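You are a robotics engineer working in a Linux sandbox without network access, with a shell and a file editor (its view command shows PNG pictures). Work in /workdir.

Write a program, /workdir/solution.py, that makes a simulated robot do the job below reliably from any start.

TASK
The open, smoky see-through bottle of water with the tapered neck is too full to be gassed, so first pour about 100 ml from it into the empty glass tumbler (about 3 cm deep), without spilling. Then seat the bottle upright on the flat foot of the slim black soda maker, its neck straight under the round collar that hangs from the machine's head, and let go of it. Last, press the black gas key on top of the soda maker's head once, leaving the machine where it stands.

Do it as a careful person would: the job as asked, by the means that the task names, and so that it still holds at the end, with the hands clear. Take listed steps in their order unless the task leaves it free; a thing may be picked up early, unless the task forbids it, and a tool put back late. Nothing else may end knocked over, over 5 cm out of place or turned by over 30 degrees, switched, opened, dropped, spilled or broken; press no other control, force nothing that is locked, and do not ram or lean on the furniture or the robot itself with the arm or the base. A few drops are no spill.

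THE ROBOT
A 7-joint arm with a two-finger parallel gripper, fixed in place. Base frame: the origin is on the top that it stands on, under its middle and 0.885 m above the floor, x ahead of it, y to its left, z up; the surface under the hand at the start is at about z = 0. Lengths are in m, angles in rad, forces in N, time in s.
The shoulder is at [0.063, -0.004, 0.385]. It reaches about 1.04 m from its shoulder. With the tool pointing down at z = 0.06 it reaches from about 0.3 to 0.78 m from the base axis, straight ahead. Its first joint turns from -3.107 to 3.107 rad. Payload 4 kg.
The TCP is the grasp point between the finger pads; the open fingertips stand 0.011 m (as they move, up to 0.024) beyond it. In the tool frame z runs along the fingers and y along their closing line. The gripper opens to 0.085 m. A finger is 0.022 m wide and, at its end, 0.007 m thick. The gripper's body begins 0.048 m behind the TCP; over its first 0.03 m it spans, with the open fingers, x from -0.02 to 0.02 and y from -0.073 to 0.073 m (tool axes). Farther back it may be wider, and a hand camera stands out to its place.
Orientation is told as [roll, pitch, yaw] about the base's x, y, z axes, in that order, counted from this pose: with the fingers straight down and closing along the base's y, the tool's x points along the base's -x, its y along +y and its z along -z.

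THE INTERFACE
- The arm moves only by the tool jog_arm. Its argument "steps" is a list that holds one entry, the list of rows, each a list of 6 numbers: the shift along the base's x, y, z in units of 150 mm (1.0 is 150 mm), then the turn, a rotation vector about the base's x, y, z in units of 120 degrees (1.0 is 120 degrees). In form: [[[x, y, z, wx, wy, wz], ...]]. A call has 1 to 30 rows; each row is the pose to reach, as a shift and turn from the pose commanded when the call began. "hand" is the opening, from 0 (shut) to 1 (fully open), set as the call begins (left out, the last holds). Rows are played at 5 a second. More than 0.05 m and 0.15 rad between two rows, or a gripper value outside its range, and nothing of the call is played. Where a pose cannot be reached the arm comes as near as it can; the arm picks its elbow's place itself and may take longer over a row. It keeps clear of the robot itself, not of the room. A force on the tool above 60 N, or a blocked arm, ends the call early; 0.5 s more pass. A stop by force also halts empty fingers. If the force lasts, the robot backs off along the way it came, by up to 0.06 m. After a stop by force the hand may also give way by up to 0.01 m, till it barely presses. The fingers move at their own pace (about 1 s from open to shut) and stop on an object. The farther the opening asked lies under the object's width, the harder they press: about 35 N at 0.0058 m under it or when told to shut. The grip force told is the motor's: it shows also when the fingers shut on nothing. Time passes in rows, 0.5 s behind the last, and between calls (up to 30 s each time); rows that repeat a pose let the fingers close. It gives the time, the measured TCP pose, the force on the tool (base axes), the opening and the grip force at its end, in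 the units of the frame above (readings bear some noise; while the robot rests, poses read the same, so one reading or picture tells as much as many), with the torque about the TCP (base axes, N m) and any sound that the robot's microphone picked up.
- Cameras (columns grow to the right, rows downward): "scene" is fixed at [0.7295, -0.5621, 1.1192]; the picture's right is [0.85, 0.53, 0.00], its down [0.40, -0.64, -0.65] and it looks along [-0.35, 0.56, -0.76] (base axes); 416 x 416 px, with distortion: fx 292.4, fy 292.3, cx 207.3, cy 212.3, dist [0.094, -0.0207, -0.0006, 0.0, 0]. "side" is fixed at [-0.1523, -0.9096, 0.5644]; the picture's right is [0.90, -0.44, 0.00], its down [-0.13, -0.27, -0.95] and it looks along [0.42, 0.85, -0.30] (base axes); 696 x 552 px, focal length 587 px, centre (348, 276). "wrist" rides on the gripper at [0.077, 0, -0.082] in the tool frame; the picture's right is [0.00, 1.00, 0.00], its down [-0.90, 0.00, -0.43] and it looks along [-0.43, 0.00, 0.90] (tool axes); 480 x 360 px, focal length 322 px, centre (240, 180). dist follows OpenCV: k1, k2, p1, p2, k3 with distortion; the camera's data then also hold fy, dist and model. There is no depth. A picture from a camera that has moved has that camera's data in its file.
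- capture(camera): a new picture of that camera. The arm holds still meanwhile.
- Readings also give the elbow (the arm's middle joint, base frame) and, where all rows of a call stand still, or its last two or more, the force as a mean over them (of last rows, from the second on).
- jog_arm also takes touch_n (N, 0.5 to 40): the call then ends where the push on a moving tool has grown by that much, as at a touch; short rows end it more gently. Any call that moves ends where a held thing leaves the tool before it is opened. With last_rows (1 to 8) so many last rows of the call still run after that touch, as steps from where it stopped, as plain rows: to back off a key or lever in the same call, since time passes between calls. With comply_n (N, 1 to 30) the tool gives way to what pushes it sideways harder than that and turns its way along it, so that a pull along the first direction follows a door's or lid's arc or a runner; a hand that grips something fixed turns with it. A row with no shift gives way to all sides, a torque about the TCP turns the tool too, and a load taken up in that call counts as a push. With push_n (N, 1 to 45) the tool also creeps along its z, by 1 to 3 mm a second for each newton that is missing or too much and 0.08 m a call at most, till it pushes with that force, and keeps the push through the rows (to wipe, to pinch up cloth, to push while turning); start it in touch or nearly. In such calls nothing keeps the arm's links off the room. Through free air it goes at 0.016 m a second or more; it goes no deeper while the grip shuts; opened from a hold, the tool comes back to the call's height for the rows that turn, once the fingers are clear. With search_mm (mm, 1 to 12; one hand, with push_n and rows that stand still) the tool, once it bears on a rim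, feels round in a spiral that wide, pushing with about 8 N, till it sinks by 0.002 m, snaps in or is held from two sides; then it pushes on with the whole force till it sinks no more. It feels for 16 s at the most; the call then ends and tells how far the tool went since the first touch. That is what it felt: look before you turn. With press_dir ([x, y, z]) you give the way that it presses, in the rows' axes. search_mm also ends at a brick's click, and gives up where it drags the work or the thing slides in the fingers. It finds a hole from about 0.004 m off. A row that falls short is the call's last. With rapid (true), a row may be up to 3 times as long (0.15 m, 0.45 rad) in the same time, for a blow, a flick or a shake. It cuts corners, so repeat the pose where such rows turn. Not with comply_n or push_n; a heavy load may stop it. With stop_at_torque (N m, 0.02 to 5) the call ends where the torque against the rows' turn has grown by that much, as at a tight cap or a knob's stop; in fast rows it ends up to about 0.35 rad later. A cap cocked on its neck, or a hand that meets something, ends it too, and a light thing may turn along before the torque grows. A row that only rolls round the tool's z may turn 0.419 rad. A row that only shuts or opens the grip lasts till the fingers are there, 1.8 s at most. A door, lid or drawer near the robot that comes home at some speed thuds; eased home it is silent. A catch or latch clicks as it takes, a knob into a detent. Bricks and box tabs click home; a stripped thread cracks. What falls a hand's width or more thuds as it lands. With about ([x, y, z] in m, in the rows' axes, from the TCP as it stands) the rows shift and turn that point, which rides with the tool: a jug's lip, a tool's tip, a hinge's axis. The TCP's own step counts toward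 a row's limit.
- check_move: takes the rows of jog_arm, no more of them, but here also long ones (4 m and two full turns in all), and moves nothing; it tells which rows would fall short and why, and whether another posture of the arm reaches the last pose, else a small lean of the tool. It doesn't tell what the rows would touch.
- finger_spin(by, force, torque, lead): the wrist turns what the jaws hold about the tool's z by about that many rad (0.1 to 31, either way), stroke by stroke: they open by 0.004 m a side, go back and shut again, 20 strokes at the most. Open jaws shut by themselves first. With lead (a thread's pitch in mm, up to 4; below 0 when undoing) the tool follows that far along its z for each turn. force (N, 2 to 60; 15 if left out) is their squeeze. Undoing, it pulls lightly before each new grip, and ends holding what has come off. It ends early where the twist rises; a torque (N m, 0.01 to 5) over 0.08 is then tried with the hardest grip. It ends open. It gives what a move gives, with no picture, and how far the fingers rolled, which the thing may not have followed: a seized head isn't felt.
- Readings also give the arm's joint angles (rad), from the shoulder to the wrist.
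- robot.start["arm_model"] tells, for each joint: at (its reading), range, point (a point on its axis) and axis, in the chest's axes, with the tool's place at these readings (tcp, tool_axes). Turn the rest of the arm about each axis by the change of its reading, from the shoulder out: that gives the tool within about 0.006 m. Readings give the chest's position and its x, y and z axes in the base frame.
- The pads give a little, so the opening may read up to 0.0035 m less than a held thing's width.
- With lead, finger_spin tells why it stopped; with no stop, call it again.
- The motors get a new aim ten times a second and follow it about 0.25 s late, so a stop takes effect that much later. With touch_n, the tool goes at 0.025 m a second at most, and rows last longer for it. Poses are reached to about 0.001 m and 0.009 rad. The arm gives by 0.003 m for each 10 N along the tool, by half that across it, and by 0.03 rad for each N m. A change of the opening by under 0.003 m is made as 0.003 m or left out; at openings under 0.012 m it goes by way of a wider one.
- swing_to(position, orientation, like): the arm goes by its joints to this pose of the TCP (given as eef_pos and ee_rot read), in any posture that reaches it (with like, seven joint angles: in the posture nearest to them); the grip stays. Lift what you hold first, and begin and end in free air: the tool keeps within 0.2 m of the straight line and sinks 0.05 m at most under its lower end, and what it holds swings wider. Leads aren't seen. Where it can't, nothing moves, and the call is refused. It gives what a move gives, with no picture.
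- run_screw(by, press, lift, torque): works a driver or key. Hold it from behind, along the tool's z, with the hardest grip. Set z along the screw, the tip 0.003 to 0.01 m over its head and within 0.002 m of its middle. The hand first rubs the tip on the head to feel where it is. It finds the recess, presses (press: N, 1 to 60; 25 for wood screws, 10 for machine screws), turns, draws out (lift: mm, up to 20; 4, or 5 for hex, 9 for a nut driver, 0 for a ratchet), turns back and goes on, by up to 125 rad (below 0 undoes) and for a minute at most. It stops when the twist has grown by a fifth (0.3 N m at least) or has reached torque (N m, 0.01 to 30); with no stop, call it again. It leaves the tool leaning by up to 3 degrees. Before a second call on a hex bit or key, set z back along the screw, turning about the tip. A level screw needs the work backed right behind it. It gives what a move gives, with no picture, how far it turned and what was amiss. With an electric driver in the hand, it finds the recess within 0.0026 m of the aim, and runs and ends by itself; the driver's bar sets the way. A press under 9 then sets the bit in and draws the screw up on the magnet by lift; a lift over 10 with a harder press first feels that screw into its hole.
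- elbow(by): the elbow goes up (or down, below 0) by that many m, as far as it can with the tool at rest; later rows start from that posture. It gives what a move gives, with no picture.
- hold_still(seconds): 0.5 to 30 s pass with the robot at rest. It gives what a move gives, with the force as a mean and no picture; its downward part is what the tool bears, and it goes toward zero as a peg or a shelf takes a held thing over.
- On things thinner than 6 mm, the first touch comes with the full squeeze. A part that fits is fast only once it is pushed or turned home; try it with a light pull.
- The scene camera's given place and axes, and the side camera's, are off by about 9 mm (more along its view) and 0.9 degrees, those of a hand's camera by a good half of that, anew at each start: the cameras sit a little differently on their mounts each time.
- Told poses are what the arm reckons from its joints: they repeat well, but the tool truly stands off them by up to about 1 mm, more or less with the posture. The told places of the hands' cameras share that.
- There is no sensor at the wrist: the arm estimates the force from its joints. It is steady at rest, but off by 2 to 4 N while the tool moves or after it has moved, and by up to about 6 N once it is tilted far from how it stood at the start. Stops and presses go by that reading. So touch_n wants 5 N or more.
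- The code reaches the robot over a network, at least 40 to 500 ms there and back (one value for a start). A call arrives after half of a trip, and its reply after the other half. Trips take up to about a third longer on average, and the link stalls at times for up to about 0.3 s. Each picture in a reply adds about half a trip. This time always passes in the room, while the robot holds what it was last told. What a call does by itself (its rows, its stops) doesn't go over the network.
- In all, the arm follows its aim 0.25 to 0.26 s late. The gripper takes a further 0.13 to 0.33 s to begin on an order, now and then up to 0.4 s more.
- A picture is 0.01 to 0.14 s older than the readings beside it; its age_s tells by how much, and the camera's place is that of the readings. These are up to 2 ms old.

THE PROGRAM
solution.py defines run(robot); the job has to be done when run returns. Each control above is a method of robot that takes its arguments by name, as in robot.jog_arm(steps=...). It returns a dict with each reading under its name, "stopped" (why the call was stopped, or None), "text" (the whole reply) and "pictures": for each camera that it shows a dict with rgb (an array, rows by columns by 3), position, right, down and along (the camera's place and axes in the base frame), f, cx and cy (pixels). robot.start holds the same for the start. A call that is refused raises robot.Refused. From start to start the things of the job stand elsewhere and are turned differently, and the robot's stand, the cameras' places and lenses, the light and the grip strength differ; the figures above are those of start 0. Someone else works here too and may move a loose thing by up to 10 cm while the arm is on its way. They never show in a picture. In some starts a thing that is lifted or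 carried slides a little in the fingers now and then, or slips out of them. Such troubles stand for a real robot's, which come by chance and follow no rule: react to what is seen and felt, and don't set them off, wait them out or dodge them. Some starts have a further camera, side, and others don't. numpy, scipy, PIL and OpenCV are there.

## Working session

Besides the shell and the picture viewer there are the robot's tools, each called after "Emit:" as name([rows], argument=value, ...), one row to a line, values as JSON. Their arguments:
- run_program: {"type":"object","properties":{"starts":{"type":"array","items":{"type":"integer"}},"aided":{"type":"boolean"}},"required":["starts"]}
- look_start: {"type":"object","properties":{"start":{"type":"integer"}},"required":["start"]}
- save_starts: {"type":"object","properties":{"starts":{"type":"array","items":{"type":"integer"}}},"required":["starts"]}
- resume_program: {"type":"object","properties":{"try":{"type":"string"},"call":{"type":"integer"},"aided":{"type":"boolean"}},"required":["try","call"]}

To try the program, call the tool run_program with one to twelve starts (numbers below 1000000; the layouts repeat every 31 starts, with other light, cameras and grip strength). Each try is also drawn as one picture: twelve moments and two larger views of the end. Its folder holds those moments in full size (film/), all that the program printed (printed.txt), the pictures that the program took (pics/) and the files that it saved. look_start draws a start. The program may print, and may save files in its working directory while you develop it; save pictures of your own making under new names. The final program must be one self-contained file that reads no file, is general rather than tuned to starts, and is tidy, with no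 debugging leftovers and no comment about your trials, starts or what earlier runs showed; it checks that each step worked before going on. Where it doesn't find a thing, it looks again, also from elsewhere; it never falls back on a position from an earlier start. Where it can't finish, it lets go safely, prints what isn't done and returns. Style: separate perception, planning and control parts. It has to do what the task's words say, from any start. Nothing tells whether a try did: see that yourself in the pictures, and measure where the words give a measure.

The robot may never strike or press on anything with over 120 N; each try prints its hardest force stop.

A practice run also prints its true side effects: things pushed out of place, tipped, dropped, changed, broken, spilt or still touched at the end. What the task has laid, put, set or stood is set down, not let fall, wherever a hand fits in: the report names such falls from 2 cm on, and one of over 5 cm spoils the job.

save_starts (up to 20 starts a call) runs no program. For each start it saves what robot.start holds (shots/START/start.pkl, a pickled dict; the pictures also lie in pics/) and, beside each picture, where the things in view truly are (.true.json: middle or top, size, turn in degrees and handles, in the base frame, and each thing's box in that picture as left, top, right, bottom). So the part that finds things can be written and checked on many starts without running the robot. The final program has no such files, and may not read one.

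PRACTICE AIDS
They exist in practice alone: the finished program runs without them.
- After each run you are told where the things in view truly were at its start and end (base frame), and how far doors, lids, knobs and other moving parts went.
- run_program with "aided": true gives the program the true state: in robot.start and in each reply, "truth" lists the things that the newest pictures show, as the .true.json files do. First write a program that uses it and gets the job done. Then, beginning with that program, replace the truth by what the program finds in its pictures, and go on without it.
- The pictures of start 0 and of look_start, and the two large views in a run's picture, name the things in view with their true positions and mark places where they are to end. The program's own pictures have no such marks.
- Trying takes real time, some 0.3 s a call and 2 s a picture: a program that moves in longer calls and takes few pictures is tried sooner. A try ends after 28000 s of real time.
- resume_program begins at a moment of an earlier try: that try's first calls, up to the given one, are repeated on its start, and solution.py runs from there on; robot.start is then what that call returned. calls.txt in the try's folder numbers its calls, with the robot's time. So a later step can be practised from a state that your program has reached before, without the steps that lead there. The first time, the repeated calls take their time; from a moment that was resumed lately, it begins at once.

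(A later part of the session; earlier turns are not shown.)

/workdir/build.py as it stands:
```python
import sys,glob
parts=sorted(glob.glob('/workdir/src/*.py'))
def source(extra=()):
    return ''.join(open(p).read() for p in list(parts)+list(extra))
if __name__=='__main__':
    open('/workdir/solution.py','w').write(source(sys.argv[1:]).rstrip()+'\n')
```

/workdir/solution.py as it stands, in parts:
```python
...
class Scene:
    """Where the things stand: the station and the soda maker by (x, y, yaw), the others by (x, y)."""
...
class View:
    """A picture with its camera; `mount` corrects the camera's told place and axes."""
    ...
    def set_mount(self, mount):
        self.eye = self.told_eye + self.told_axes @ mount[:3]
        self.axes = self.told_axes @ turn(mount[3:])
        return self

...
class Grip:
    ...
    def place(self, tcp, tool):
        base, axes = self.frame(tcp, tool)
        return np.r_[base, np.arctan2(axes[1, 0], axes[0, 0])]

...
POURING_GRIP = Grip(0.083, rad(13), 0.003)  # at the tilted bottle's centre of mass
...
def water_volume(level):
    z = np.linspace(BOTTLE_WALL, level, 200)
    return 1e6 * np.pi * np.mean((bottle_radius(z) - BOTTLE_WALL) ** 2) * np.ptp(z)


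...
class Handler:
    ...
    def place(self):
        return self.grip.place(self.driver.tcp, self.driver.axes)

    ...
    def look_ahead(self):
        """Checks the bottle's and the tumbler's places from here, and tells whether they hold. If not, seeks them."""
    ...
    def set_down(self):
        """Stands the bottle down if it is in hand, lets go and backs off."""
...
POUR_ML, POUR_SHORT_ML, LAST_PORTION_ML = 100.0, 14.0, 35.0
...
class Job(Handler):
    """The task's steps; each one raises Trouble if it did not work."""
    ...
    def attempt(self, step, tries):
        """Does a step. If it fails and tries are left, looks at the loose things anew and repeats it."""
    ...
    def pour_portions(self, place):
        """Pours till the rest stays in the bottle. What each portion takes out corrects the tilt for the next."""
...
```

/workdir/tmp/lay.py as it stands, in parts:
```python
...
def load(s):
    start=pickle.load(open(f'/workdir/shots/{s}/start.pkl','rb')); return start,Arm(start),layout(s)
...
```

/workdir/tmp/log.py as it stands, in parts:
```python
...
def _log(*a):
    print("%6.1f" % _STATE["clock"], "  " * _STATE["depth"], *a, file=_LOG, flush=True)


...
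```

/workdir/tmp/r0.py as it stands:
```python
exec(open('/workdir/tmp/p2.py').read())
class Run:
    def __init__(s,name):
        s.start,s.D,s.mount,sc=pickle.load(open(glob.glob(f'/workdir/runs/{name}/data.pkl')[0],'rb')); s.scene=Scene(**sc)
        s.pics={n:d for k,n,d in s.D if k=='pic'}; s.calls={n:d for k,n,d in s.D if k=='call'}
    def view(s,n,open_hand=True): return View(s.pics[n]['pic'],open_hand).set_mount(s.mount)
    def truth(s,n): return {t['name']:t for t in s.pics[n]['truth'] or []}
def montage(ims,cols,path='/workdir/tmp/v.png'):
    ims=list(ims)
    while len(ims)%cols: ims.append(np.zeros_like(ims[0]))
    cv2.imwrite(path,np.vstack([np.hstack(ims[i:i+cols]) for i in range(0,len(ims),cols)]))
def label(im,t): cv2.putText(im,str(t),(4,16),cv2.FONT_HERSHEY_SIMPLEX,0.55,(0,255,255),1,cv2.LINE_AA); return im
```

```bash
cd /workdir && python tmp/B.py '028*' && cat > tmp/res1.py <<'E'


def run(robot):
    start, _, mount, scene = pickle.load(open("/workdir/runs/028_start373492/data.pkl", "rb"))
    robot.start = dict(start, **{k: v for k, v in robot.start.items() if k not in ("arm_model",)})
    job = Job(robot)
    looker = job.looker
    looker.mount, looker.scene, looker.level = mount, Scene(**scene), 0.118
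    looker.pictures = [d["pic"] for k, n, d in _ if k == "pic"][:6]
    looker.overview, looker.rounds = [View(p).set_mount(mount) for p in looker.pictures], 1
    job.grip = job.meant_grip = POURING_GRIP
    job.scene.bottle = job.place[:2]
    job.rest = water_volume(0.118) - POUR_ML
    try:
        with contextlib.suppress(Setback):
            job.pour_portions(job.place)
        job.set_down()
        job.facing = job.look_ahead()
        for step, tries in ((job.pour, 2), (job.seat, 2), (job.press_key, 1)):
            job.attempt(step, tries)
    except Exception:
        print(traceback.format_exc()[-600:])
    _log("scene", job.scene)
    pickle.dump((robot.start, _DATA, job.looker.mount, dict(vars(job.scene))), open("data.pkl", "wb"))
E
python build.py tmp/log.py tmp/res1.py && tail -3 solution.py | cut -c1-80
```

```text
== 028_start28  end  353.6 
    106.8  #45 shift [-1.4 -5.5] -1.6deg 0.93 
    181.1  #77 shift [ 2.  -1.9] -5.8deg 0.61 
    200.7  #83 shift [ 1.5 -2.6] 0.6deg 0.66 
   levels [0.1193, 0.0854] poured [138] in hand [[74, 143]] grasps 3 swings 27 bottle err max 3.1 held min 0.61 seat off 1.0 maker err 2.5
== 028_start373492  end  402.2 
   levels [0.1184, 0.0938] poured [100] in hand [[73, 101]] grasps 3 swings 36 bottle err max 2.5 held min 0.55 seat off 1.4 maker err 1.6
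        print(traceback.format_exc()[-600:])
    _log("scene", job.scene)
    pickle.dump((robot.start, _DATA, job.looker.mount, dict(vars(job.scene))), o
```

Emit:
resume_program(try="027_start373492", call=66)

```text
start 373492: the program ran to its end; ended at 422 s after 135 calls; force stops 0; side effects: none; picture: runs/029_start373492/film.png
truly, at the start (base frame, m): soda bottle middle [0.334, -0.03, 0.111], turned -77.0 degrees; tumbler middle [0.144, -0.199, 0.046], turned 89.0 degrees; soda maker stand top [0.733, 0.151, 0.016], turned -45.0 degrees; soda maker gas key middle [0.751, 0.168, 0.34], slid to -0.0 (shut 0.0, open 0.004); ice maker lid middle [0.603, 0.295, 0.407], turned to -0.0 degrees (shut 0.0, open 100.0)
truly, at the end (base frame, m): soda bottle middle [0.735, 0.153, 0.127], turned -105.0 degrees; tumbler middle [0.218, -0.239, 0.046], turned 92.0 degrees; soda maker stand top [0.733, 0.151, 0.016], turned -45.0 degrees; soda maker gas key middle [0.751, 0.168, 0.34], slid to -0.0 (shut 0.0, open 0.004); soda maker bottle collar middle [0.733, 0.151, 0.269], slid to 0.0 (shut 0.0, open 0.03); ice maker lid middle [0.603, 0.295, 0.407], turned to -0.0 degrees (shut 0.0, open 100.0); coffee canister lid middle [0.815, 0.076, 0.21], turned 135.0 degrees; soda maker middle [0.768, 0.18, 0.19], turned -45.0 degrees; coffee canister middle [0.815, 0.076, 0.1], turned 135.0 degrees; ice maker middle [0.548, 0.35, 0.205], turned 45.0 degrees; ice maker ice key middle [0.421, 0.407, 0.416], slid to -0.0 (shut 0.0, open 0.004)
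truly, parts that move: soda maker gas key slides from 0 (shut) to 4 (open) mm: -0 at the start, -0 to 4 on the way, -0 at the end; ice maker lid turns from 0 (shut) to 100 (open) degrees: -0 at the start, -0 to -0 on the way, -0 at the end; ice maker ice key slides from 0 (shut) to 4 (open) mm: -0 at the start, -0 to -0 on the way, -0 at the end; coffee machine lid turns from 0 (shut) to 100 (open) degrees: -0 at the start, -0 to -0 on the way, -0 at the end; soda maker bottle collar slides from 0 (shut) to 30 (open) mm: 0 at the start, 0 to 0 on the way, 0 at the end
```

```bash
cd /workdir && grep -E "rim_shows|find_tumbler|locate_tumbler|water_level|! " runs/029_start373492/log.txt | sed -E 's/ +/ /g' | cut -c1-110 | head -14; echo; sed -n '/> pour_portions/,/> set_down/p' runs/028_start28/log.txt | grep -E "find_held|> tilt|water_level|picture|STOP" | sed -E 's/ +/ /g; s/cpu.*//; s/tumbler \[.*\] *//' | cut -c1-135; cat tmp/y2.py
```

```text
 0.0 < water_level sides=(180) = 0.1171 cpu 0.0
 0.0 < rim_shows [0.144, -0.1984] [0.1571, -0.3177, 0.0153] <(3, 3)> = False cpu 0.0
 0.0 ! pour_out Setback the tumbler is not seen beside the bottle
 0.0 ! pour_portions Setback the tumbler is not seen beside the bottle
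 153.2 < water_level = 0.1182 cpu 0.0
 156.2 > find_tumbler 
 156.2 > _search tumbler tumbler_candidates close_view locate_tumbler 
 158.2 < locate_tumbler = False cpu 0.0
 161.9 < locate_tumbler = True cpu 0.0
 180.0 < water_level = 0.1181 cpu 0.0
 183.0 < water_level = 0.1183 cpu 0.1
 185.3 < water_level = 0.1185 cpu 0.1
 200.3 < water_level sides=(180) = 0.1166 cpu 0.0
 200.3 < rim_shows [0.219, -0.2385] [0.2196, -0.3585, 0.0152] <(3, 3)> = True cpu 0.0

 137.1 . #61 picture wrist soda bottle [0.121, 0.318, 0.126] 
 137.1 < find_held 0.0830 None = ([0.0012, 0.0003, 0.0005, -0.0006, -0.0005], 0.6831) 
 137.1 < water_level sides=(180) = 0.1175 
 137.1 . #62 picture wrist soda bottle [0.121, 0.318, 0.126] 
 137.1 > tilt [0.1217, 0.3169, 0.015, -2.9322] 0.9774 
 146.7 . #64 picture wrist soda bottle [0.1, 0.324, 0.107] 56 
 146.7 < find_held 0.0830 None = ([0.0007, 0.0007, -0.0004, -0.0134, -0.0015], 0.7085) 
 146.7 > tilt [0.1217, 0.3169, 0.015, -2.9322] 1.2902 spin=0.3000
 151.1 > tilt [0.1217, 0.3169, 0.015, -2.9322] 1.4351 spin=0.0600
 155.7 > tilt [0.1217, 0.3169, 0.015, -2.9322] 1.4473 spin=0.0300
 163.1 > tilt [0.1217, 0.3169, 0.015, -2.9322] 0.9774 
 165.7 . #70 picture wrist soda bottle [0.1, 0.323, 0.107] 56 
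 165.7 < find_held 0.0830 None = ([0.0014, 0.0007, -0.0002, -0.0148, 0.0024], 0.6893) 
 165.7 > tilt [0.1217, 0.3169, 0.015, -2.9322] 0.0000 
 172.8 . #73 picture wrist soda bottle [0.121, 0.316, 0.126] 
 172.8 < find_held 0.0830 None = ([0.0013, 0.0007, 0.001, -0.0077, -0.0005], 0.6773) 
 172.8 . #74 picture wrist soda bottle [0.121, 0.316, 0.126] 
 172.8 < find_held 0.0830 None = ([0.001, 0.0005, 0.0006, -0.006, 0.003], 0.6900) 
 172.8 < water_level sides=(180) = 0.0993 
 172.8 . #75 picture wrist soda bottle [0.121, 0.316, 0.126] 
 172.8 > tilt [0.1217, 0.3169, 0.015, -2.9322] 0.9774 
 181.1 . #77 picture wrist soda bottle [0.103, 0.324, 0.108] 52 
 181.1 < find_held 0.0830 None = ([0.002, 0.001, -0.0019, -0.1018, 0.0012], 0.6126) 
 181.1 > tilt [0.1217, 0.3169, 0.015, -2.9322] 1.3078 spin=0.3000
 185.9 > tilt [0.1217, 0.3169, 0.015, -2.9322] 1.4526 spin=0.0600
 190.7 > tilt [0.1217, 0.3169, 0.015, -2.9322] 1.4649 spin=0.0300
 198.1 > tilt [0.1217, 0.3169, 0.015, -2.9322] 0.9774 
 200.7 . #83 picture wrist soda bottle [0.101, 0.322, 0.106] 57 
 200.7 < find_held 0.0830 None = ([0.0015, 0.0005, -0.0026, 0.0096, 0.0004], 0.6615) 
 200.7 > tilt [0.1217, 0.3169, 0.015, -2.9322] 0.0000 
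 207.2 . #86 picture wrist soda bottle [0.12, 0.317, 0.126] 1 
 207.2 < find_held 0.0856 None = ([0.0013, 0.0005, 0.0015, 0.0133, 0.0062], 0.6517) 
 207.2 . #87 picture wrist soda bottle [0.12, 0.317, 0.126] 1 
 207.2 < find_held 0.0856 None = ([0.0011, 0.0009, 0.0016, 0.0181, -0.0003], 0.6616) 
 207.2 < water_level sides=(180) = 0.0824 
"""true in-hand shifts between consecutive held pictures"""
exec(open('/workdir/tmp/r0.py').read())
import os
for pat in sys.argv[1:]:
 for d in sorted(glob.glob('/workdir/runs/'+pat)):
    name=os.path.basename(d); R=Run(name); prev=None; holds=0; held=0
    for n in sorted(R.pics):
        p=R.pics[n]; T=R.truth(n).get('soda bottle')
        if not p['grip']: prev=None; continue
        if not T: continue
        c=(np.array(T['centre'])-p['tcp'])@p['axes']; clock=R.calls[max(k for k in R.calls if k<n)]['clock']
        g=Grip(**p['grip']); base,axes=g.frame(p['tcp'],p['axes'])
        if prev is None: holds+=1; prev=((base+0.111*axes[:,2]-p['tcp'])@p['axes'],p['tcp'],clock,0)
        dc=(c-prev[0])@p['axes'].T@axes*1000
        if np.abs(dc).max()>5 or abs(T['tilt']-np.degrees(np.arccos(min(1,axes[2,2]))))>5:
            print(name,'hold',holds,'#%d'%n,'t %.0f dt %.1f'%(clock,clock-prev[2]),'shift',np.round(dc,0),'tilt',T['tilt'],'travel',np.round((p['tcp']-prev[1])@axes*1000),'z',T['centre'][2])
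        prev=(c,p['tcp'],clock,T['tilt'])
```

```bash
cd /workdir && cat > tmp/u1.py <<'E'
import glob,re,numpy as np
tot=0; L=[]
for f in sorted(glob.glob('/workdir/runs/01[7-9]*/log.txt')+glob.glob('/workdir/runs/02[2-9]*/log.txt')):
    inside=False; seq=[]; tilt=''
    for line in open(f):
        if '> pour_portions' in line: inside=True; seq.append('|')
        if '> set_down' in line: inside=False
        m=re.search(r'picture wrist +soda bottle \[[^\]]*\] (\d*)',line)
        if m: tilt=m.group(1)
        if inside and '> held_level' in line: pass
        m=re.search(r'< find_held +([0-9.]+) (\S+) += \(\[(.*)\], ([-0-9.]+)\)',line)
        if inside and m:
            s=eval(m.group(3)); a=np.degrees(s[3]); t=tilt and int(tilt)>30
            if t: L.append(a)
            seq.append(('%.1f%s'%(a,'t'+tilt if t else '')) if abs(a)>2 else 't' if t else '.')
    if any(len(x)>1 for x in seq): print(f.split('/')[3],' '.join(seq))
L=np.array(L); print(len(L),np.percentile(L,[1,5,25,50,75,95,99]).round(1))
E
python tmp/u1.py
```

```text
017_start49 | . t t . . t -2.4t56 -2.3 . .
018_start69 | . t t . . -2.1t55 -2.4t55 -4.4 . . t t . .
019_start67 | . t -4.8t55 -2.5 -2.2 -2.6t56 -2.5t56 -2.3 -2.1 -2.4t55 -2.7t55 . .
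022_start103 | . t -2.5t57 . . t t . .
022_start54 | . t t . . t -2.9t54 -6.6 . .
023_start85 | . t t . -2.2 t t . .
024_start116 | . t t . . t t -2.4 -2.7
024_start117 | . t t . -2.3 t t . .
024_start93 | -2.2 t t . . t -2.1t56 . .
028_start28 | . t t . . -5.8t52 t . .
158 [-3.7 -2.4 -1.1 -0.7 -0.2  0.6  0.9]
```

```bash
cd /workdir && wc -l src/*.py && cat src/g_job.py
```

```text
   67 src/a_head.py
  124 src/b_shapes.py
  304 src/c_see.py
  179 src/c_see2.py
  113 src/c_see3.py
  533 src/d_plan.py
   80 src/e_motion.py
  206 src/f_look.py
  391 src/g_job.py
 1997 total
# ---------------------------------------------------------------------------
# Control: handling the bottle
# ---------------------------------------------------------------------------

OVER_BOTTLE = 0.25  # the TCP's height at which the hand clears the bottle's neck
MOST_SHIFT = 0.008  # of the bottle, for a plan to hold


class Setback(Trouble):
    """The bottle has to be set down and taken anew."""


class Handler:
    """Takes, carries and sets down the bottle."""

    def __init__(self, robot):
        self.rng = np.random.default_rng(0)
        self.driver = Driver(robot)
        self.arm = self.driver.arm
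        self.looker = Looker(self.driver, self.rng)
        self.facing = False  # whether the open hand stands before the bottle and has seen it
        self.meant_grip = self.grip = None
        self.stops = []  # the places that the bottle was taken from
        self.left_from = None  # the posture in which the hand last backed off from the bottle

    @property
    def scene(self):
        return self.looker.scene

    @property
    def place(self):
        return self.grip.place(self.driver.tcp, self.driver.axes)

    @property
    def azimuth(self):
        return np.arctan2(self.driver.axes[1, 2], self.driver.axes[0, 2])

    @property
    def tilted(self):
        return np.arccos(np.clip(self.grip.frame(self.driver.tcp, self.driver.axes)[1][2, 2], -1, 1))

    @property
    def holding(self):
        return self.grip is not None and self.driver.opening > 2 * BODY_RADIUS - 0.012

    def standing_place(self, azimuth):
        return np.r_[self.scene.bottle, self.scene.ground(self.scene.bottle), azimuth]

    def rise(self, height=OVER_BOTTLE):
        """Lifts the empty hand straight up toward that height, as far as the way is free."""
        driver, self.facing = self.driver, False
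        top = way_up(Space(self.arm, self.scene.solids_but(), driver.opening), driver.q, height)
        if top is not None:
            lift = np.ptp(self.arm.forward(np.array([driver.q, top]))[0][:, 2])
            if driver.glide(driver.tcp + lift * UP, driver.axes):
                raise Trouble("the empty hand met something")

    def look_ahead(self):
        """Checks the bottle's and the tumbler's places from here, and tells whether they hold. If not, seeks them."""
        looker, view = self.looker, self.looker.view()
        seen = looker.locate_bottle(view)
        looker.check_tumbler(view, self.standing_place(0.0)[:3], np.eye(3))
        if seen and not looker.tumbler_doubted:
            return True
        self.rise()
        if not seen:
            looker.find_bottle()
        if looker.tumbler_doubted:
            looker.find_tumbler()
        return False

    def come_before(self, posture):
        """Swings the open hand over that posture before the bottle, looks, comes down to it and looks again."""
        driver, bottle = self.driver, self.scene.bottle
        self.rise()
        space = Space(self.arm, self.scene.solids_but())
        top = way_up(space, posture, OVER_BOTTLE)
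        route = joint_route(space, driver.q, posture if top is None else top, self.rng)
        if route is None:
            return
        driver.swing(route)
        if top is not None:
            if not self.look_ahead() or np.linalg.norm(self.scene.bottle - bottle) > MOST_SHIFT:
                return
            if driver.glide(*self.arm.forward(posture)[:2]):
                raise Trouble("the empty hand met something")
        self.facing = self.look_ahead()

    def plan(self, goals):
        """The best carry to one of the goals, if possible from where the hand is; None if there is none."""
        def carry_from(azimuth):
            starts = grasp_starts(self.arm, self.scene, goals.grip, self.driver.q, self.rng, azimuth)
            return plan_carry(goals.grip.space(self.arm, self.scene), starts, goals, self.rng)

        best, here = carry_from(None), carry_from(self.azimuth) if self.facing else None
        if here is not None and (best is None or here.cost < best.cost + 2.0):
            return replace(here, before=None)
        return best

    def face_bottle(self, carry):
        """Brings the hand before the bottle. Tells whether the carry still fits what is seen from there."""
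        if carry.before is not None:
            self.come_before(carry.before)
        shift = self.scene.bottle - carry.places[0, :2]
        carry.places[:, :2] += np.linspace(1, 0, len(carry.places))[:, None] * shift
        return self.facing and np.linalg.norm(shift) < MOST_SHIFT

    def line_up(self, make_goals, longest=np.inf):
        """Moves the bottle till an easy carry leads to one of the goals. Gives that carry, with the hand ready."""
        staged = 0
        for attempt in range(14):
            goals = make_goals(self.arm, self.scene, self.rng)
            least = (goals.risks + goals.costs).min()
            if not np.isfinite(least):
                continue
            carry = self.plan(goals)
            last = carry is not None and (staged > 1 or carry.span < longest and carry.cost < least + 12)
            if not last:
                carry = self.plan(staging_goals(self.arm, self.scene, goals, self.rng)) or carry
            if carry is None and self.stops and attempt % 3 == 2:
                carry = self.plan(retreat_goals(self.arm, self.scene, self.stops, self.rng))
            if carry is None or not self.face_bottle(carry):
                continue
            if last:
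                return carry
            with contextlib.suppress(Setback):
                self.carry(carry)
                staged += 1
            self.set_down()
            self.facing = self.look_ahead()
        raise Trouble("there is no free way for the bottle")

    def move(self, position, axes, **options):
        """Moves the held bottle through the tool's poses."""
        stop = self.driver.glide(position, axes, **options)
        if not self.holding:
            raise Setback("the bottle left the fingers")
        if stop:
            raise Setback(f"the bottle's motion was stopped ({stop})")

    def check_grip(self, most):
        """Follows up how the bottle lies in the fingers; it may slide down by `most`. Tells whether it has shifted."""
        shift = self.looker.held_shift(self.grip)
        if shift is None:
            raise Setback("the bottle is not seen in the fingers")
        shift = np.where(np.abs(shift) > [0.0025, np.inf, 0.0025, rad(3), np.inf], shift, 0.0)
        self.grip = self.grip.shifted(shift)
        if (np.abs(np.subtract(astuple(self.grip), astuple(self.meant_grip))) > [most, rad(7), 0.006]).any():
            raise Setback("the bottle slid in the fingers")
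        if self.looker.tumbler_doubted:
            raise Setback("the tumbler is not in its place")
        return shift.any()

    def move_checked(self, places, most, **options):
        """Carries the bottle through the places, and makes up at the last one for its shift in the fingers."""
        for _ in range(4):
            self.move(*self.grip.poses(places), **options)
            if not self.check_grip(most):
                return
            places, options = places[-1:], dict(options, speed=0.05)
        raise Setback("the bottle keeps sliding")

    def grasp(self, grip, azimuth):
        """Takes the bottle from before it, after a last look from close by."""
        driver, place = self.driver, self.standing_place(azimuth)
        self.facing, self.meant_grip = False, grip
        if (driver.glide(*grip.approach(place, [APPROACH - 0.01, 0.065]))
                or not self.looker.locate_bottle(self.looker.view())
                or np.linalg.norm(self.scene.bottle - place[:2]) > MOST_SHIFT
                or driver.glide(*grip.approach(self.standing_place(azimuth), [0.05, 0.0]), speed=0.05)):
            raise Setback("the bottle is not where it was")
        driver.set_opening(0.0)
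        self.grip = grip
        self.stops.append(place)
        if abs(driver.opening - 2 * BODY_RADIUS) > 0.007:
            raise Setback("the fingers did not close on the bottle")

    def carry(self, carry, most=0.018):
        """Takes the bottle and carries it, with a look at the grip after each stretch."""
        self.grasp(carry.grip, carry.places[0, 3])
        for places in (carry.places[:1], *stretches(carry.places)):
            self.move_checked(places, most, speed=0.065, spin=0.3)

    def lower(self):
        """Lowers the held bottle, upright, till it touches."""
        driver, place = self.driver, self.place
        ground = self.scene.ground(place)
        if self.tilted > rad(20):
            driver.glide(*self.grip.poses(at_height(place, ground + 0.03)[None]), speed=0.04, spin=0.3)
        if self.place[2] > ground + 0.007 and driver.glide(*self.grip.poses(at_height(place, ground + 0.005)[None]),
                                                           speed=0.025, touch_n=8.0):
            return
        if self.holding and self.place[2] > ground + 0.002:
            driver.glide(driver.tcp - 0.02 * UP, driver.axes, speed=0.012, touch_n=6.0)

    def set_down(self):
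        """Stands the bottle down if it is in hand, lets go and backs off."""
        driver = self.driver
        if self.holding:
            self.lower()
        if self.grip is not None:
            self.scene.bottle = self.place[:2]
            driver.set_opening(RELEASE_OPENING if self.scene.ground(self.scene.bottle) else FULL_OPENING)
            self.grip = None
        space = Space(self.arm, self.scene.solids_but("bottle"))
        if driver.glide(*way_out(space, driver.q, self.meant_grip, self.standing_place(self.azimuth)), speed=0.07):
            raise Trouble("the hand was stopped as it left the bottle")
        self.left_from = driver.q
        self.open_hand()

    def open_hand(self):
        if self.driver.opening < FULL_OPENING - 0.002:
            self.driver.set_opening(FULL_OPENING)

    def stand_clear(self):
        """Lets go safely and lifts the hand, as far as that works."""
        with contextlib.suppress(Trouble):
            if self.grip is not None:
                self.set_down()
            if self.scene.station is not None:
                self.rise()


# ---------------------------------------------------------------------------
# Control: the job
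# ---------------------------------------------------------------------------

POUR_ML, POUR_SHORT_ML, LAST_PORTION_ML = 100.0, 14.0, 35.0
POUR_HEAD = rad(1.9)  # the tilt that keeps the water running over the lip
MOST_MORE_HEAD = rad(0.4)  # from one portion to the next, unless the bottle slid
CHECK_TILT = rad(56)
SEAT_SHORT = 0.0015  # the held bottle hangs with its base so far ahead
SEAT_TOLERANCE = 0.0055


class Job(Handler):
    """The task's steps; each one raises Trouble if it did not work."""

    def __init__(self, robot):
        super().__init__(robot)
        self.rest = None  # the water that is to stay in the bottle

    def attempt(self, step, tries):
        """Does a step. If it fails and tries are left, looks at the loose things anew and repeats it."""
        for _ in range(tries - 1):
            with contextlib.suppress(Trouble):
                return step()
            self.stand_clear()
            self.open_hand()
            self.looker.find_bottle()
            self.looker.find_tumbler()
        return step()

    def find(self):
        self.looker.find_all()

    def tilt(self, place, end, **options):
        tilts = np.linspace(self.tilted, end, int(abs(end - self.tilted) / rad(3)) + 2)[1:]
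        position, axes = pour_poses(self.grip, place[None], self.scene.tumbler, tilts)
        self.move(position[0], axes[0], **options)

    def pour_out(self, place, tilt):
        """Makes sure of the tumbler, tilts the bottle over it, lets it run and stands it upright again."""
        if not self.looker.confirm_tumbler(self.grip):
            raise Setback("the tumbler is not seen beside the bottle")
        dry = min(CHECK_TILT, tilt - rad(15))
        try:
            self.tilt(place, dry)
            self.check_grip(0.028)
            self.tilt(place, tilt - rad(9), spin=0.3)
            self.looker.forget_water()
            self.tilt(place, tilt - rad(0.7), spin=0.06)
            self.tilt(place, tilt, spin=0.03)
            self.driver.wait(5.0)
        finally:
            if self.tilted > dry + rad(2):
                self.tilt(place, dry)
                with contextlib.suppress(Setback):
                    self.check_grip(np.inf)
            self.tilt(place, 0.0)

    def pour_portions(self, place):
        """Pours till the rest stays in the bottle. What each portion takes out corrects the tilt for the next."""
        looker, head = self.looker, POUR_HEAD
        level, before = looker.level, looker.held_level(self.grip)
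        for aim in self.rest + np.array([LAST_PORTION_ML, 0.0, 0.0, 0.0]):
            grip, tilt = self.grip, tilt_keeping(aim) + head
            self.pour_out(place, tilt)
            self.move_checked(place[None], 0.028)
            after = looker.held_level(self.grip)
            looker.level = None if None in (before, after) else level + after - before
            volume = aim if looker.level is None else water_volume(looker.level)
            if volume < self.rest + 0.6 * POUR_SHORT_ML:
                return
            most = head + (MOST_MORE_HEAD if self.grip == grip else 0.0)
            head = min(tilt - tilt_keeping(volume), most)

    def pour(self):
        """Pours, and measures what is left in the bottle once it stands again."""
        for attempt in itertools.count():
            if self.rest is not None and water_volume(self.looker.level) < self.rest + POUR_SHORT_ML:
                return
            if attempt == 12:
                raise Trouble("too little water came out")
            carry = self.line_up(pour_goals, longest=0.1)
            if self.rest is None:
                self.rest = water_volume(self.looker.level) - POUR_ML
            with contextlib.suppress(Setback):
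                self.carry(carry, 0.008 if attempt < 3 else 0.02)
                self.pour_portions(carry.places[-1])
            self.set_down()
            self.facing = self.look_ahead()

    def slide_in(self, azimuth, runs):
        """Brings the bottle over the foot by stages; backs out with it if that fails before it is well on."""
        maker = self.scene.maker
        try:
            for place in seat_places(maker, azimuth, runs):
                self.move_checked(place[None], 0.028, speed=0.025, touch_n=12.0)
        except Setback:
            run = (on_table(maker) - self.place[:3]) @ heading(maker[2])
            if self.holding and run > 0.02:
                self.move(*self.grip.poses(seat_places(maker, azimuth, np.linspace(run, SEAT_RUN, 5))), speed=0.04)
            raise

    def seat(self):
        scene, looker = self.scene, self.looker
        self.rise()
        looker.find_maker()
        for attempt in itertools.count():
            if np.linalg.norm(scene.bottle - scene.maker[:2]) < SEAT_TOLERANCE:
                return
            if attempt == 10:
                raise Trouble("the bottle did not come to stand under the collar")
            if scene.ground(scene.bottle) and not self.facing:
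                self.come_before(self.left_from)
                continue
            with contextlib.suppress(Setback):
                if scene.ground(scene.bottle):
                    self.driver.set_opening(RELEASE_OPENING)
                    self.grasp(SEATING_GRIP, self.azimuth)
                    self.slide_in(self.azimuth, [SEAT_SHORT])
                else:
                    carry = self.line_up(seat_goals)
                    self.carry(carry)
                    self.slide_in(carry.places[-1, 3], [SEAT_RUN, 0.08, 0.05, 0.025, SEAT_SHORT])
            self.set_down()
            self.facing = self.look_ahead()
            if scene.ground(scene.bottle) and not (self.facing and looker.maker_in_place(looker.view())):
                self.rise()
                looker.find_maker()

    def press_down(self):
        """Presses with the shut fingertips where the key should be, till it clicks. Tells whether it did."""
        driver = self.driver
        self.rise(KEY_TOP[2] + 0.08)
        driver.set_opening(0.0)
        position, axes, cost = key_poses(self.scene.maker, [0.05, 0.01, -0.015, -0.024])
        route, k = route_to_any(Space(self.arm, self.scene.solids_but(), 0.0), driver.q, position[:, 0], axes[:, 0],
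                                self.rng, cost, margin=0.02)
        driver.swing(route)
        driver.glide(position[k, 1], axes[k, 1], speed=0.05)
        clicks = driver.clicks
        for deeper, force in ((2, 26.0), (3, 12.0)):
            if driver.clicks == clicks:
                driver.glide(position[k, deeper], axes[k, deeper], speed=0.012, touch_n=force)
        driver.glide(position[k, 0], axes[k, 0], speed=0.06)
        self.rise(KEY_TOP[2] + 0.18)
        return driver.clicks > clicks

    def press_key(self):
        if self.press_down():
            return
        before = self.scene.maker
        self.open_hand()
        self.looker.find_maker()
        if np.linalg.norm(self.scene.maker[:2] - before[:2]) < 0.005 or not self.press_down():
            raise Trouble("the key was not heard to click")


def run(robot):
    job = Job(robot)
    steps = [("finding the things", job.find, 1), ("pouring the water", job.pour, 2),
             ("seating the bottle", job.seat, 2), ("pressing the gas key", job.press_key, 1)]
    for done, (_, step, tries) in enumerate(steps):
        try:
            job.attempt(step, tries)
        except Exception as trouble:
            job.stand_clear()
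            print(f"Not done: {', '.join(name for name, _, _ in steps[done:])} ({trouble}).")
            return
```

```bash
cd /workdir && cat src/f_look.py && cat src/c_see3.py
```

```text
# ---------------------------------------------------------------------------
# Control: looking
# ---------------------------------------------------------------------------

# Rounds of high views, as (azimuth, pitch, roll) of the tool in degrees.
SURVEYS = [[(65, 68, 0), (65, 33, 0), (38, 40, 20), (15, 68, 0), (10, 33, 0), (-40, 68, 0)],
           [(-85, 60, 0), (-35, 35, 0), (-10, 55, -25), (40, 68, 0), (50, 50, -25), (100, 55, 0)],
           [(135, 55, 0), (100, 30, 0), (25, 50, 0), (-70, 35, 0), (-130, 55, 0)]]
ALL_ROUND = rad(np.arange(-180.0, 180.0, 15.0))


class Looker:
    """Moves the open hand's camera about and keeps the scene up to date."""

    def __init__(self, driver, rng):
        self.driver, self.rng, self.scene = driver, rng, Scene()
        self.pictures, self.mount, self.rounds = [], None, 0
        self.overview, self.sightings, self.level = [], [], None
        self.tumbler_doubted, self.false_alarms = False, 0

    def view(self):
        self.pictures.append(self.driver.picture())
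        return View(self.pictures[-1]).set_mount(self.mount)

    def calibrate(self):
        self.mount = calibrate_mount(self.pictures[:12], self.mount)

    def survey(self):
        """Takes a new round of views from high over everything."""
        driver, pictures = self.driver, []
        space = Space(driver.arm, UNSEEN_SOLIDS if self.scene.station is None else self.scene.solids_but())
        for azimuth, pitch, roll in rad(SURVEYS[self.rounds % len(SURVEYS)]):
            out = np.array([0.0, 0.04, 0.08, 0.12])
            position = [0.06, 0.0, 0.56] + (0.66 - 0.27 * pitch + out)[:, None] * heading(azimuth)
            try:
                route, _ = route_to_any(space, driver.q, position, tool_axes(azimuth + 0 * out, pitch, roll),
                                        self.rng, 5 * out)
            except Trouble:
                continue
            driver.swing(route)
            pictures.append(driver.picture())
        self.rounds += 1
        self.pictures += pictures
        self.calibrate()
        self.overview = [View(picture).set_mount(self.mount) for picture in pictures]

    def look_at(self, name, outline, pose, height, azimuths, dips, distances, doubtful=()):
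        """A view of a thing's supposed pose, from where little of its outline is hidden."""
        driver = self.driver
        position, axes = camera_poses(on_table(pose, height), azimuths, rad(dips), distances)
        others, hidden = self.scene.solids_but(name) + STAND_SOLIDS + BASE_COLUMN, []
        for eye in position + axes @ CAMERA_PLACE:
            points = outline(pose[None], eye)[0][0]
            sight = eye + np.linspace(0.0, 0.98, 25)[:, None, None] * (points - eye)
            hidden.append((distance_to(others, sight) < 0.003).any(0).mean())
        space = Space(driver.arm, self.scene.solids_but() + list(doubtful))
        route, _ = route_to_any(space, driver.q, position, axes, self.rng,
                                5 * np.array(hidden) + self.rng.normal(0, 0.1, len(hidden)))
        driver.swing(route)
        return self.view()

    def find_all(self):
        views = []
        for _ in SURVEYS:
            self.survey()
            views += self.overview
            pose = find_station(views)
            if pose is not None:
                break
        else:
            raise Trouble("the soda maker was not found")
        self.scene = Scene(pose, pose, placed(CANISTER_BAY, pose)[:2])
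        for find in (self.find_bottle, self.find_tumbler):
            self.overview = views
            find()

    def _search(self, name, candidates, close_view, locate):
        """Looks closely at the likely places of a loose thing; first where it stood last, then all over."""
        last = getattr(self.scene, name)
        for attempt in range(4):
            if attempt == 0 and last is not None:
                places = [last]
            else:
                if attempt:
                    self.survey()
                places = candidates(self.overview, self.scene.solids_but(name) + unfit_ground(self.scene.station))
            for place in places:
                for _ in range(2):
                    setattr(self.scene, name, place)
                    try:
                        view = close_view(place)
                    except Trouble:
                        break
                    if locate(view):
                        return
                    seen = candidates([view], self.scene.solids_but(name) + unfit_ground(self.scene.station))
                    if not seen:
                        break
                    place = seen[0]
            setattr(self.scene, name, last)
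        raise Trouble(f"the {name} was not found standing on the table")

    def find_bottle(self):
        def close_view(place):
            return self.look_at("bottle", bottle_outline, place, 0.11, ALL_ROUND, (42, 52), (0.33, 0.38),
                                [post(place, 0.12, (0.0, 0.2))])
        self._search("bottle", bottle_candidates, close_view, self.locate_bottle)

    def find_tumbler(self):
        def close_view(place):
            return self.look_at("tumbler", tumbler_outline, place, 0.08, ALL_ROUND, (55, 68), (0.3, 0.36),
                                [post(self.scene.bottle, 0.1, (0.0, 0.2))])
        before = self.scene.tumbler
        self._search("tumbler", tumbler_candidates, close_view, self.locate_tumbler)
        if before is not None:
            self.false_alarms = self.false_alarms + 1 if np.linalg.norm(self.scene.tumbler - before) < 0.006 else 0
        self.tumbler_doubted = False

    def locate_bottle(self, view):
        """Refines the bottle's place in a close view. Tells whether it is there."""
        scene = self.scene
        view = view.relative_to(scene.ground(scene.bottle) * UP, np.eye(3))
        place = find_standing(view, scene.bottle, scene.solids_but("bottle", "tumbler", "maker"))
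        if place is None:
            return False
        sightings = self.sightings[-2:] + [(view, place)]
        level = water_level(sightings) or self.level
        if level is not None:
            scene.bottle, self.sightings, self.level = place, sightings, level
        return level is not None

    def locate_tumbler(self, view):
        """Refines the tumbler's place in a close view. Tells whether it is there."""
        place, share = fit_outline([view], tumbler_outline, self.scene.tumbler, self.scene.solids_but("tumbler"),
                                   line=True)
        if share < 0.55:
            return False
        self.scene.tumbler = place
        return True

    def check_tumbler(self, view, bottle_base, bottle_axes):
        """Notes a doubt if the view should show the tumbler beside the bottle, but doesn't."""
        near = np.linalg.norm(view.eye[:2] - self.scene.tumbler) < 0.35
        if near and self.false_alarms < 2:
            self.tumbler_doubted |= rim_missing(view, self.scene.tumbler, self.scene.solids_but("tumbler", "bottle"),
                                                bottle_base, bottle_axes)

    def maker_in_place(self, view):
        """Whether the soda maker's foot, with the bottle on it, shows where it was."""
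        scene = self.scene
        maker, share = fit_outline([view], soda_maker_outline, scene.maker, scene.solids_but("maker"),
                                   reaches=(6, 3, 2))
        return share > 0.5 and np.linalg.norm(maker[:2] - scene.maker[:2]) < 0.004

    def find_maker(self):
        """Refines the poses of the soda maker and the canister beside it in close views."""
        scene, views = self.scene, []
        for dips in ((40, 46, 52), (58, 64, 70), (35, 45, 55, 65)):
            try:
                views.append(self.look_at("maker", soda_maker_outline, scene.maker, 0.13,
                                          scene.maker[2] + rad(np.arange(0, 26, 5)), dips, (0.38, 0.44, 0.5)))
            except Trouble:
                continue
            maker, share = fit_outline(views, soda_maker_outline, scene.maker, scene.solids_but("maker"))
            if share < 0.55:
                maker, share = search_near(views, soda_maker_outline, scene.maker, scene.solids_but("maker"), 0.1)
            if share >= 0.55:
                break
        else:
            raise Trouble("the soda maker was not found from close by")
        scene.maker = maker
        for distance in (0.007, 0.11):
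            canister, share = search_near(views, canister_outline, scene.canister, scene.solids_but("canister"),
                                          distance)
            if share > 0.5:
                scene.canister = canister
                return

    def forget_water(self):
        self.sightings, self.level = [], None

    def held_view(self):
        return View(self.driver.picture(), open_hand=False).set_mount(self.mount)

    def held_shift(self, grip):
        """How the bottle has shifted from this grip, or None if it isn't seen. Checks the tumbler as well."""
        view, (base, axes) = self.held_view(), grip.frame(self.driver.tcp, self.driver.axes)
        shift, score = find_held(view.relative_to(base, axes), grip.height, self.level if axes[2, 2] > 0.99 else None)
        self.check_tumbler(view, base, axes)
        return shift if score > 0.38 else None

    def confirm_tumbler(self, grip):
        """Whether the tumbler is seen in its place from the hand that holds the bottle upright beside it."""
        seen = rim_shows(self.held_view(), self.scene.tumbler, *grip.frame(self.driver.tcp, self.driver.axes))
        self.tumbler_doubted |= not seen and self.false_alarms < 3
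        return not self.tumbler_doubted

    def held_level(self, grip):
        """The water's level in the upright bottle in hand, to be compared within one hold; None if unclear."""
        view = self.held_view().relative_to(*grip.frame(self.driver.tcp, self.driver.axes))
        shift, _ = find_held(view, grip.height, None)
        if np.abs(shift[:3]).max() > 0.005:
            return None
        return water_level([(view.relative_to(shift[2] * UP, np.eye(3)), shift[:2])], sides=(FAR,))


# Finding the things anywhere on the table.

# Level patches of the drinks station, as (height, x span, y span, weight): dark tops weigh
# more than zero, and the free room about them, through which the table or floor shows, less.
STATION_PATCHES = [(0.41, (-0.11, 0.13), (0.085, 0.31), 2.0), (0.41, (-0.2, -0.15), (0.0, 0.3), -0.5),
                   (0.41, (0.16, 0.2), (0.08, 0.45), -1.0), (0.41, (-0.1, 0.1), (-0.22, -0.16), -0.5),
                   (0.34, (-0.02, 0.11), (-0.02, 0.02), 1.0), (0.34, (-0.33, -0.13), (0.49, 0.64), 1.0),
                   (0.22, (-0.025, 0.035), (-0.14, -0.08), 1.0), (0.22, (-0.03, 0.08), (-0.2, -0.175), -0.7),
                   (0.0, (-0.05, 0.0), (-0.035, 0.035), 1.0), (0.0, (-0.03, 0.04), (-0.14, -0.08), 1.0),
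                   (0.0, (-0.3, -0.1), (-0.18, 0.04), -1.5)]
CANISTER_BAY = (0.005, -0.111, 0.0)


def darkness_maps(views, z, step):
    """Per view, how dark a level plane looks, from -1 (like the table) to 1; NaN where unseen."""
    grid, bright = table_grid(step, z), np.percentile([view.rgb[..., 0] for view in views], 80)
    return np.array([np.where(view.shows(grid), sample(np.clip((0.5 - view.rgb[..., 0] / bright) / 0.15, -1, 1),
                                                       view.project(grid)), np.nan) for view in views])


def station_outline(poses, eye):
    """The soda maker with its neighbours, the canister and the ice maker's lid."""
    bay = poses[:, :2] + (turn(poses[:, 2:] * UP) @ CANISTER_BAY)[:, :2]
    lid = box_outline(poses, eye, (-0.1215, 0.1375), (0.072, 0.325), (0.41, 0.41), 0.0, ("front", "right", "back"))
    return joined(soda_maker_outline(poses, eye), canister_outline(bay, eye), lid)


def station_candidates(views, step=0.01):
    """Rough poses of the drinks station, each turned another way."""
    layers, margin = {}, 80
    for z in {patch[0] for patch in STATION_PATCHES}:
        maps = darkness_maps(views, z, step)
        layers[z] = np.pad(np.float32(np.nansum(maps, 0) / (np.isfinite(maps).sum(0) + 0.3)), margin)
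    grid, peaks = table_grid(step), []
    rows, columns = grid.shape[:2]
    for yaw in np.arange(-np.pi, np.pi, rad(4)):
        score = np.zeros((rows, columns), np.float32)
        for z, x, y, weight in STATION_PATCHES:
            probes = list(itertools.product(np.linspace(*x, 3), np.linspace(*y, 4), [0.0]))
            for dx, dy, _ in np.rint(placed(probes, (0.0, 0.0, yaw)) / step).astype(int) + margin:
                score += weight / len(probes) * layers[z][dy:dy + rows, dx:dx + columns]
        peaks.append((score.max(), *grid.reshape(-1, 3)[score.argmax(), :2], yaw))
    poses = []
    while peaks and len(poses) < 4:
        poses.append(np.array(max(peaks)[1:]))
        peaks = [peak for peak in peaks if abs(wrap(peak[3] - poses[-1][2])) > 0.15]
    return poses


def find_station(views):
    """The pose of the soda maker among its neighbours, or None."""
    def scores(poses, width):
        return outline_scores(views, station_outline, poses, width)

    spread = np.array([0.008, 0.008, 0.03])
    shifts = np.array(list(itertools.product(range(-4, 5), repeat=3))) * spread
    fits = [best_guess(scores, pose + shifts, spread / 2, (0.007, 0.005, 0.004)) for pose in station_candidates(views)]
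    pose, score = max(fits, key=lambda fit: fit[1])
    return fit_outline(views, station_outline, pose, reaches=(4, 3, 2))[0] if score > 0.31 else None


def search_near(views, outline, pose, solids, distance):
    """The best fit of a dark thing within that distance of a pose, and the share of its outline found."""
    shifts = np.arange(-distance, distance + 0.001, 0.007)
    poses = pose + np.array(list(itertools.product(*[shifts, shifts, rad(np.arange(-20, 21, 5))][:len(pose)])))
    poses = poses[np.argsort(-outline_scores(views, outline, poses, 0.007))[:30]]
    return fit_outline(views, outline, poses[np.argmax(outline_scores(views, outline, poses, 0.007, solids))], solids)


def open_places(grid, solids, radius):
    """Where on the table a thing of this radius can stand within the arm's reach."""
    spots = grid * [1, 1, 0] + 0.01 * UP
    return (distance_to(list(solids) + STAND_SOLIDS, spots) > radius) & (np.linalg.norm(spots, axis=-1) < 0.9)


def best_places(places, scores, least, count=3):
    """The places with the highest scores that lie well apart."""
    chosen = []
    for k in np.argsort(-scores)[:2000]:
        if scores[k] > least and all(np.linalg.norm(places[k] - other) > 0.05 for other in chosen):
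            chosen.append(places[k])
    return chosen[:count]


def bottle_candidates(views, solids, step=0.006):
    """Likely places of the bottle, the best first."""
    grid = table_grid(step)
    maps = np.concatenate([darkness_maps(views, z, step) for z in (0.03, 0.1)])
    dark = (np.nansum(maps, 0) > -0.4 * np.isfinite(maps).sum(0)) & open_places(grid, solids, BODY_RADIUS - 0.008)
    places = grid[dark][:, :2]
    if not len(places):
        return []
    return best_places(places, outline_scores(views, bottle_outline, places, 0.007), 0.2)


def tumbler_candidates(views, solids, step=0.002):
    """Likely places of the tumbler, whose rim is a thin dark ring, the best first."""
    grid = table_grid(step, TUMBLER_HEIGHT - 0.001)
    offsets = np.rint(heading(rad(np.arange(0, 360, 7.5)))[:, :2] * RIM_RADIUS / step).astype(int).reshape(6, -1, 2)
    ridge, count = np.zeros(grid.shape[:2], np.float32), np.zeros(grid.shape[:2], np.float32)
    for view in views:
        size = 2 * int(1.0 / max(view.eye[2] - TUMBLER_HEIGHT, 0.2)) + 3
        closed = cv2.morphologyEx(view.grey, cv2.MORPH_CLOSE, np.ones((size, size)))
        shown = view.shows(grid) & (np.linalg.norm(grid - view.eye, axis=2) < 0.85)
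        ridge += shown * sample(np.minimum((1 - view.grey / closed) / 0.25, 1), view.project(grid))
        count += shown
    ridge = ridge / np.maximum(count, 1)
    ridge = cv2.dilate(ridge, np.ones((2, 2))) - blur(ridge, 4)
    sectors = np.sort([np.mean([np.roll(ridge, (-dy, -dx), (0, 1)) for dx, dy in sector], 0) for sector in offsets], 0)
    free = open_places(grid, solids, TUMBLER_RADIUS - 0.008)
    return best_places(grid[free][:, :2], sectors[:5].mean(0)[free], 0.12)
```

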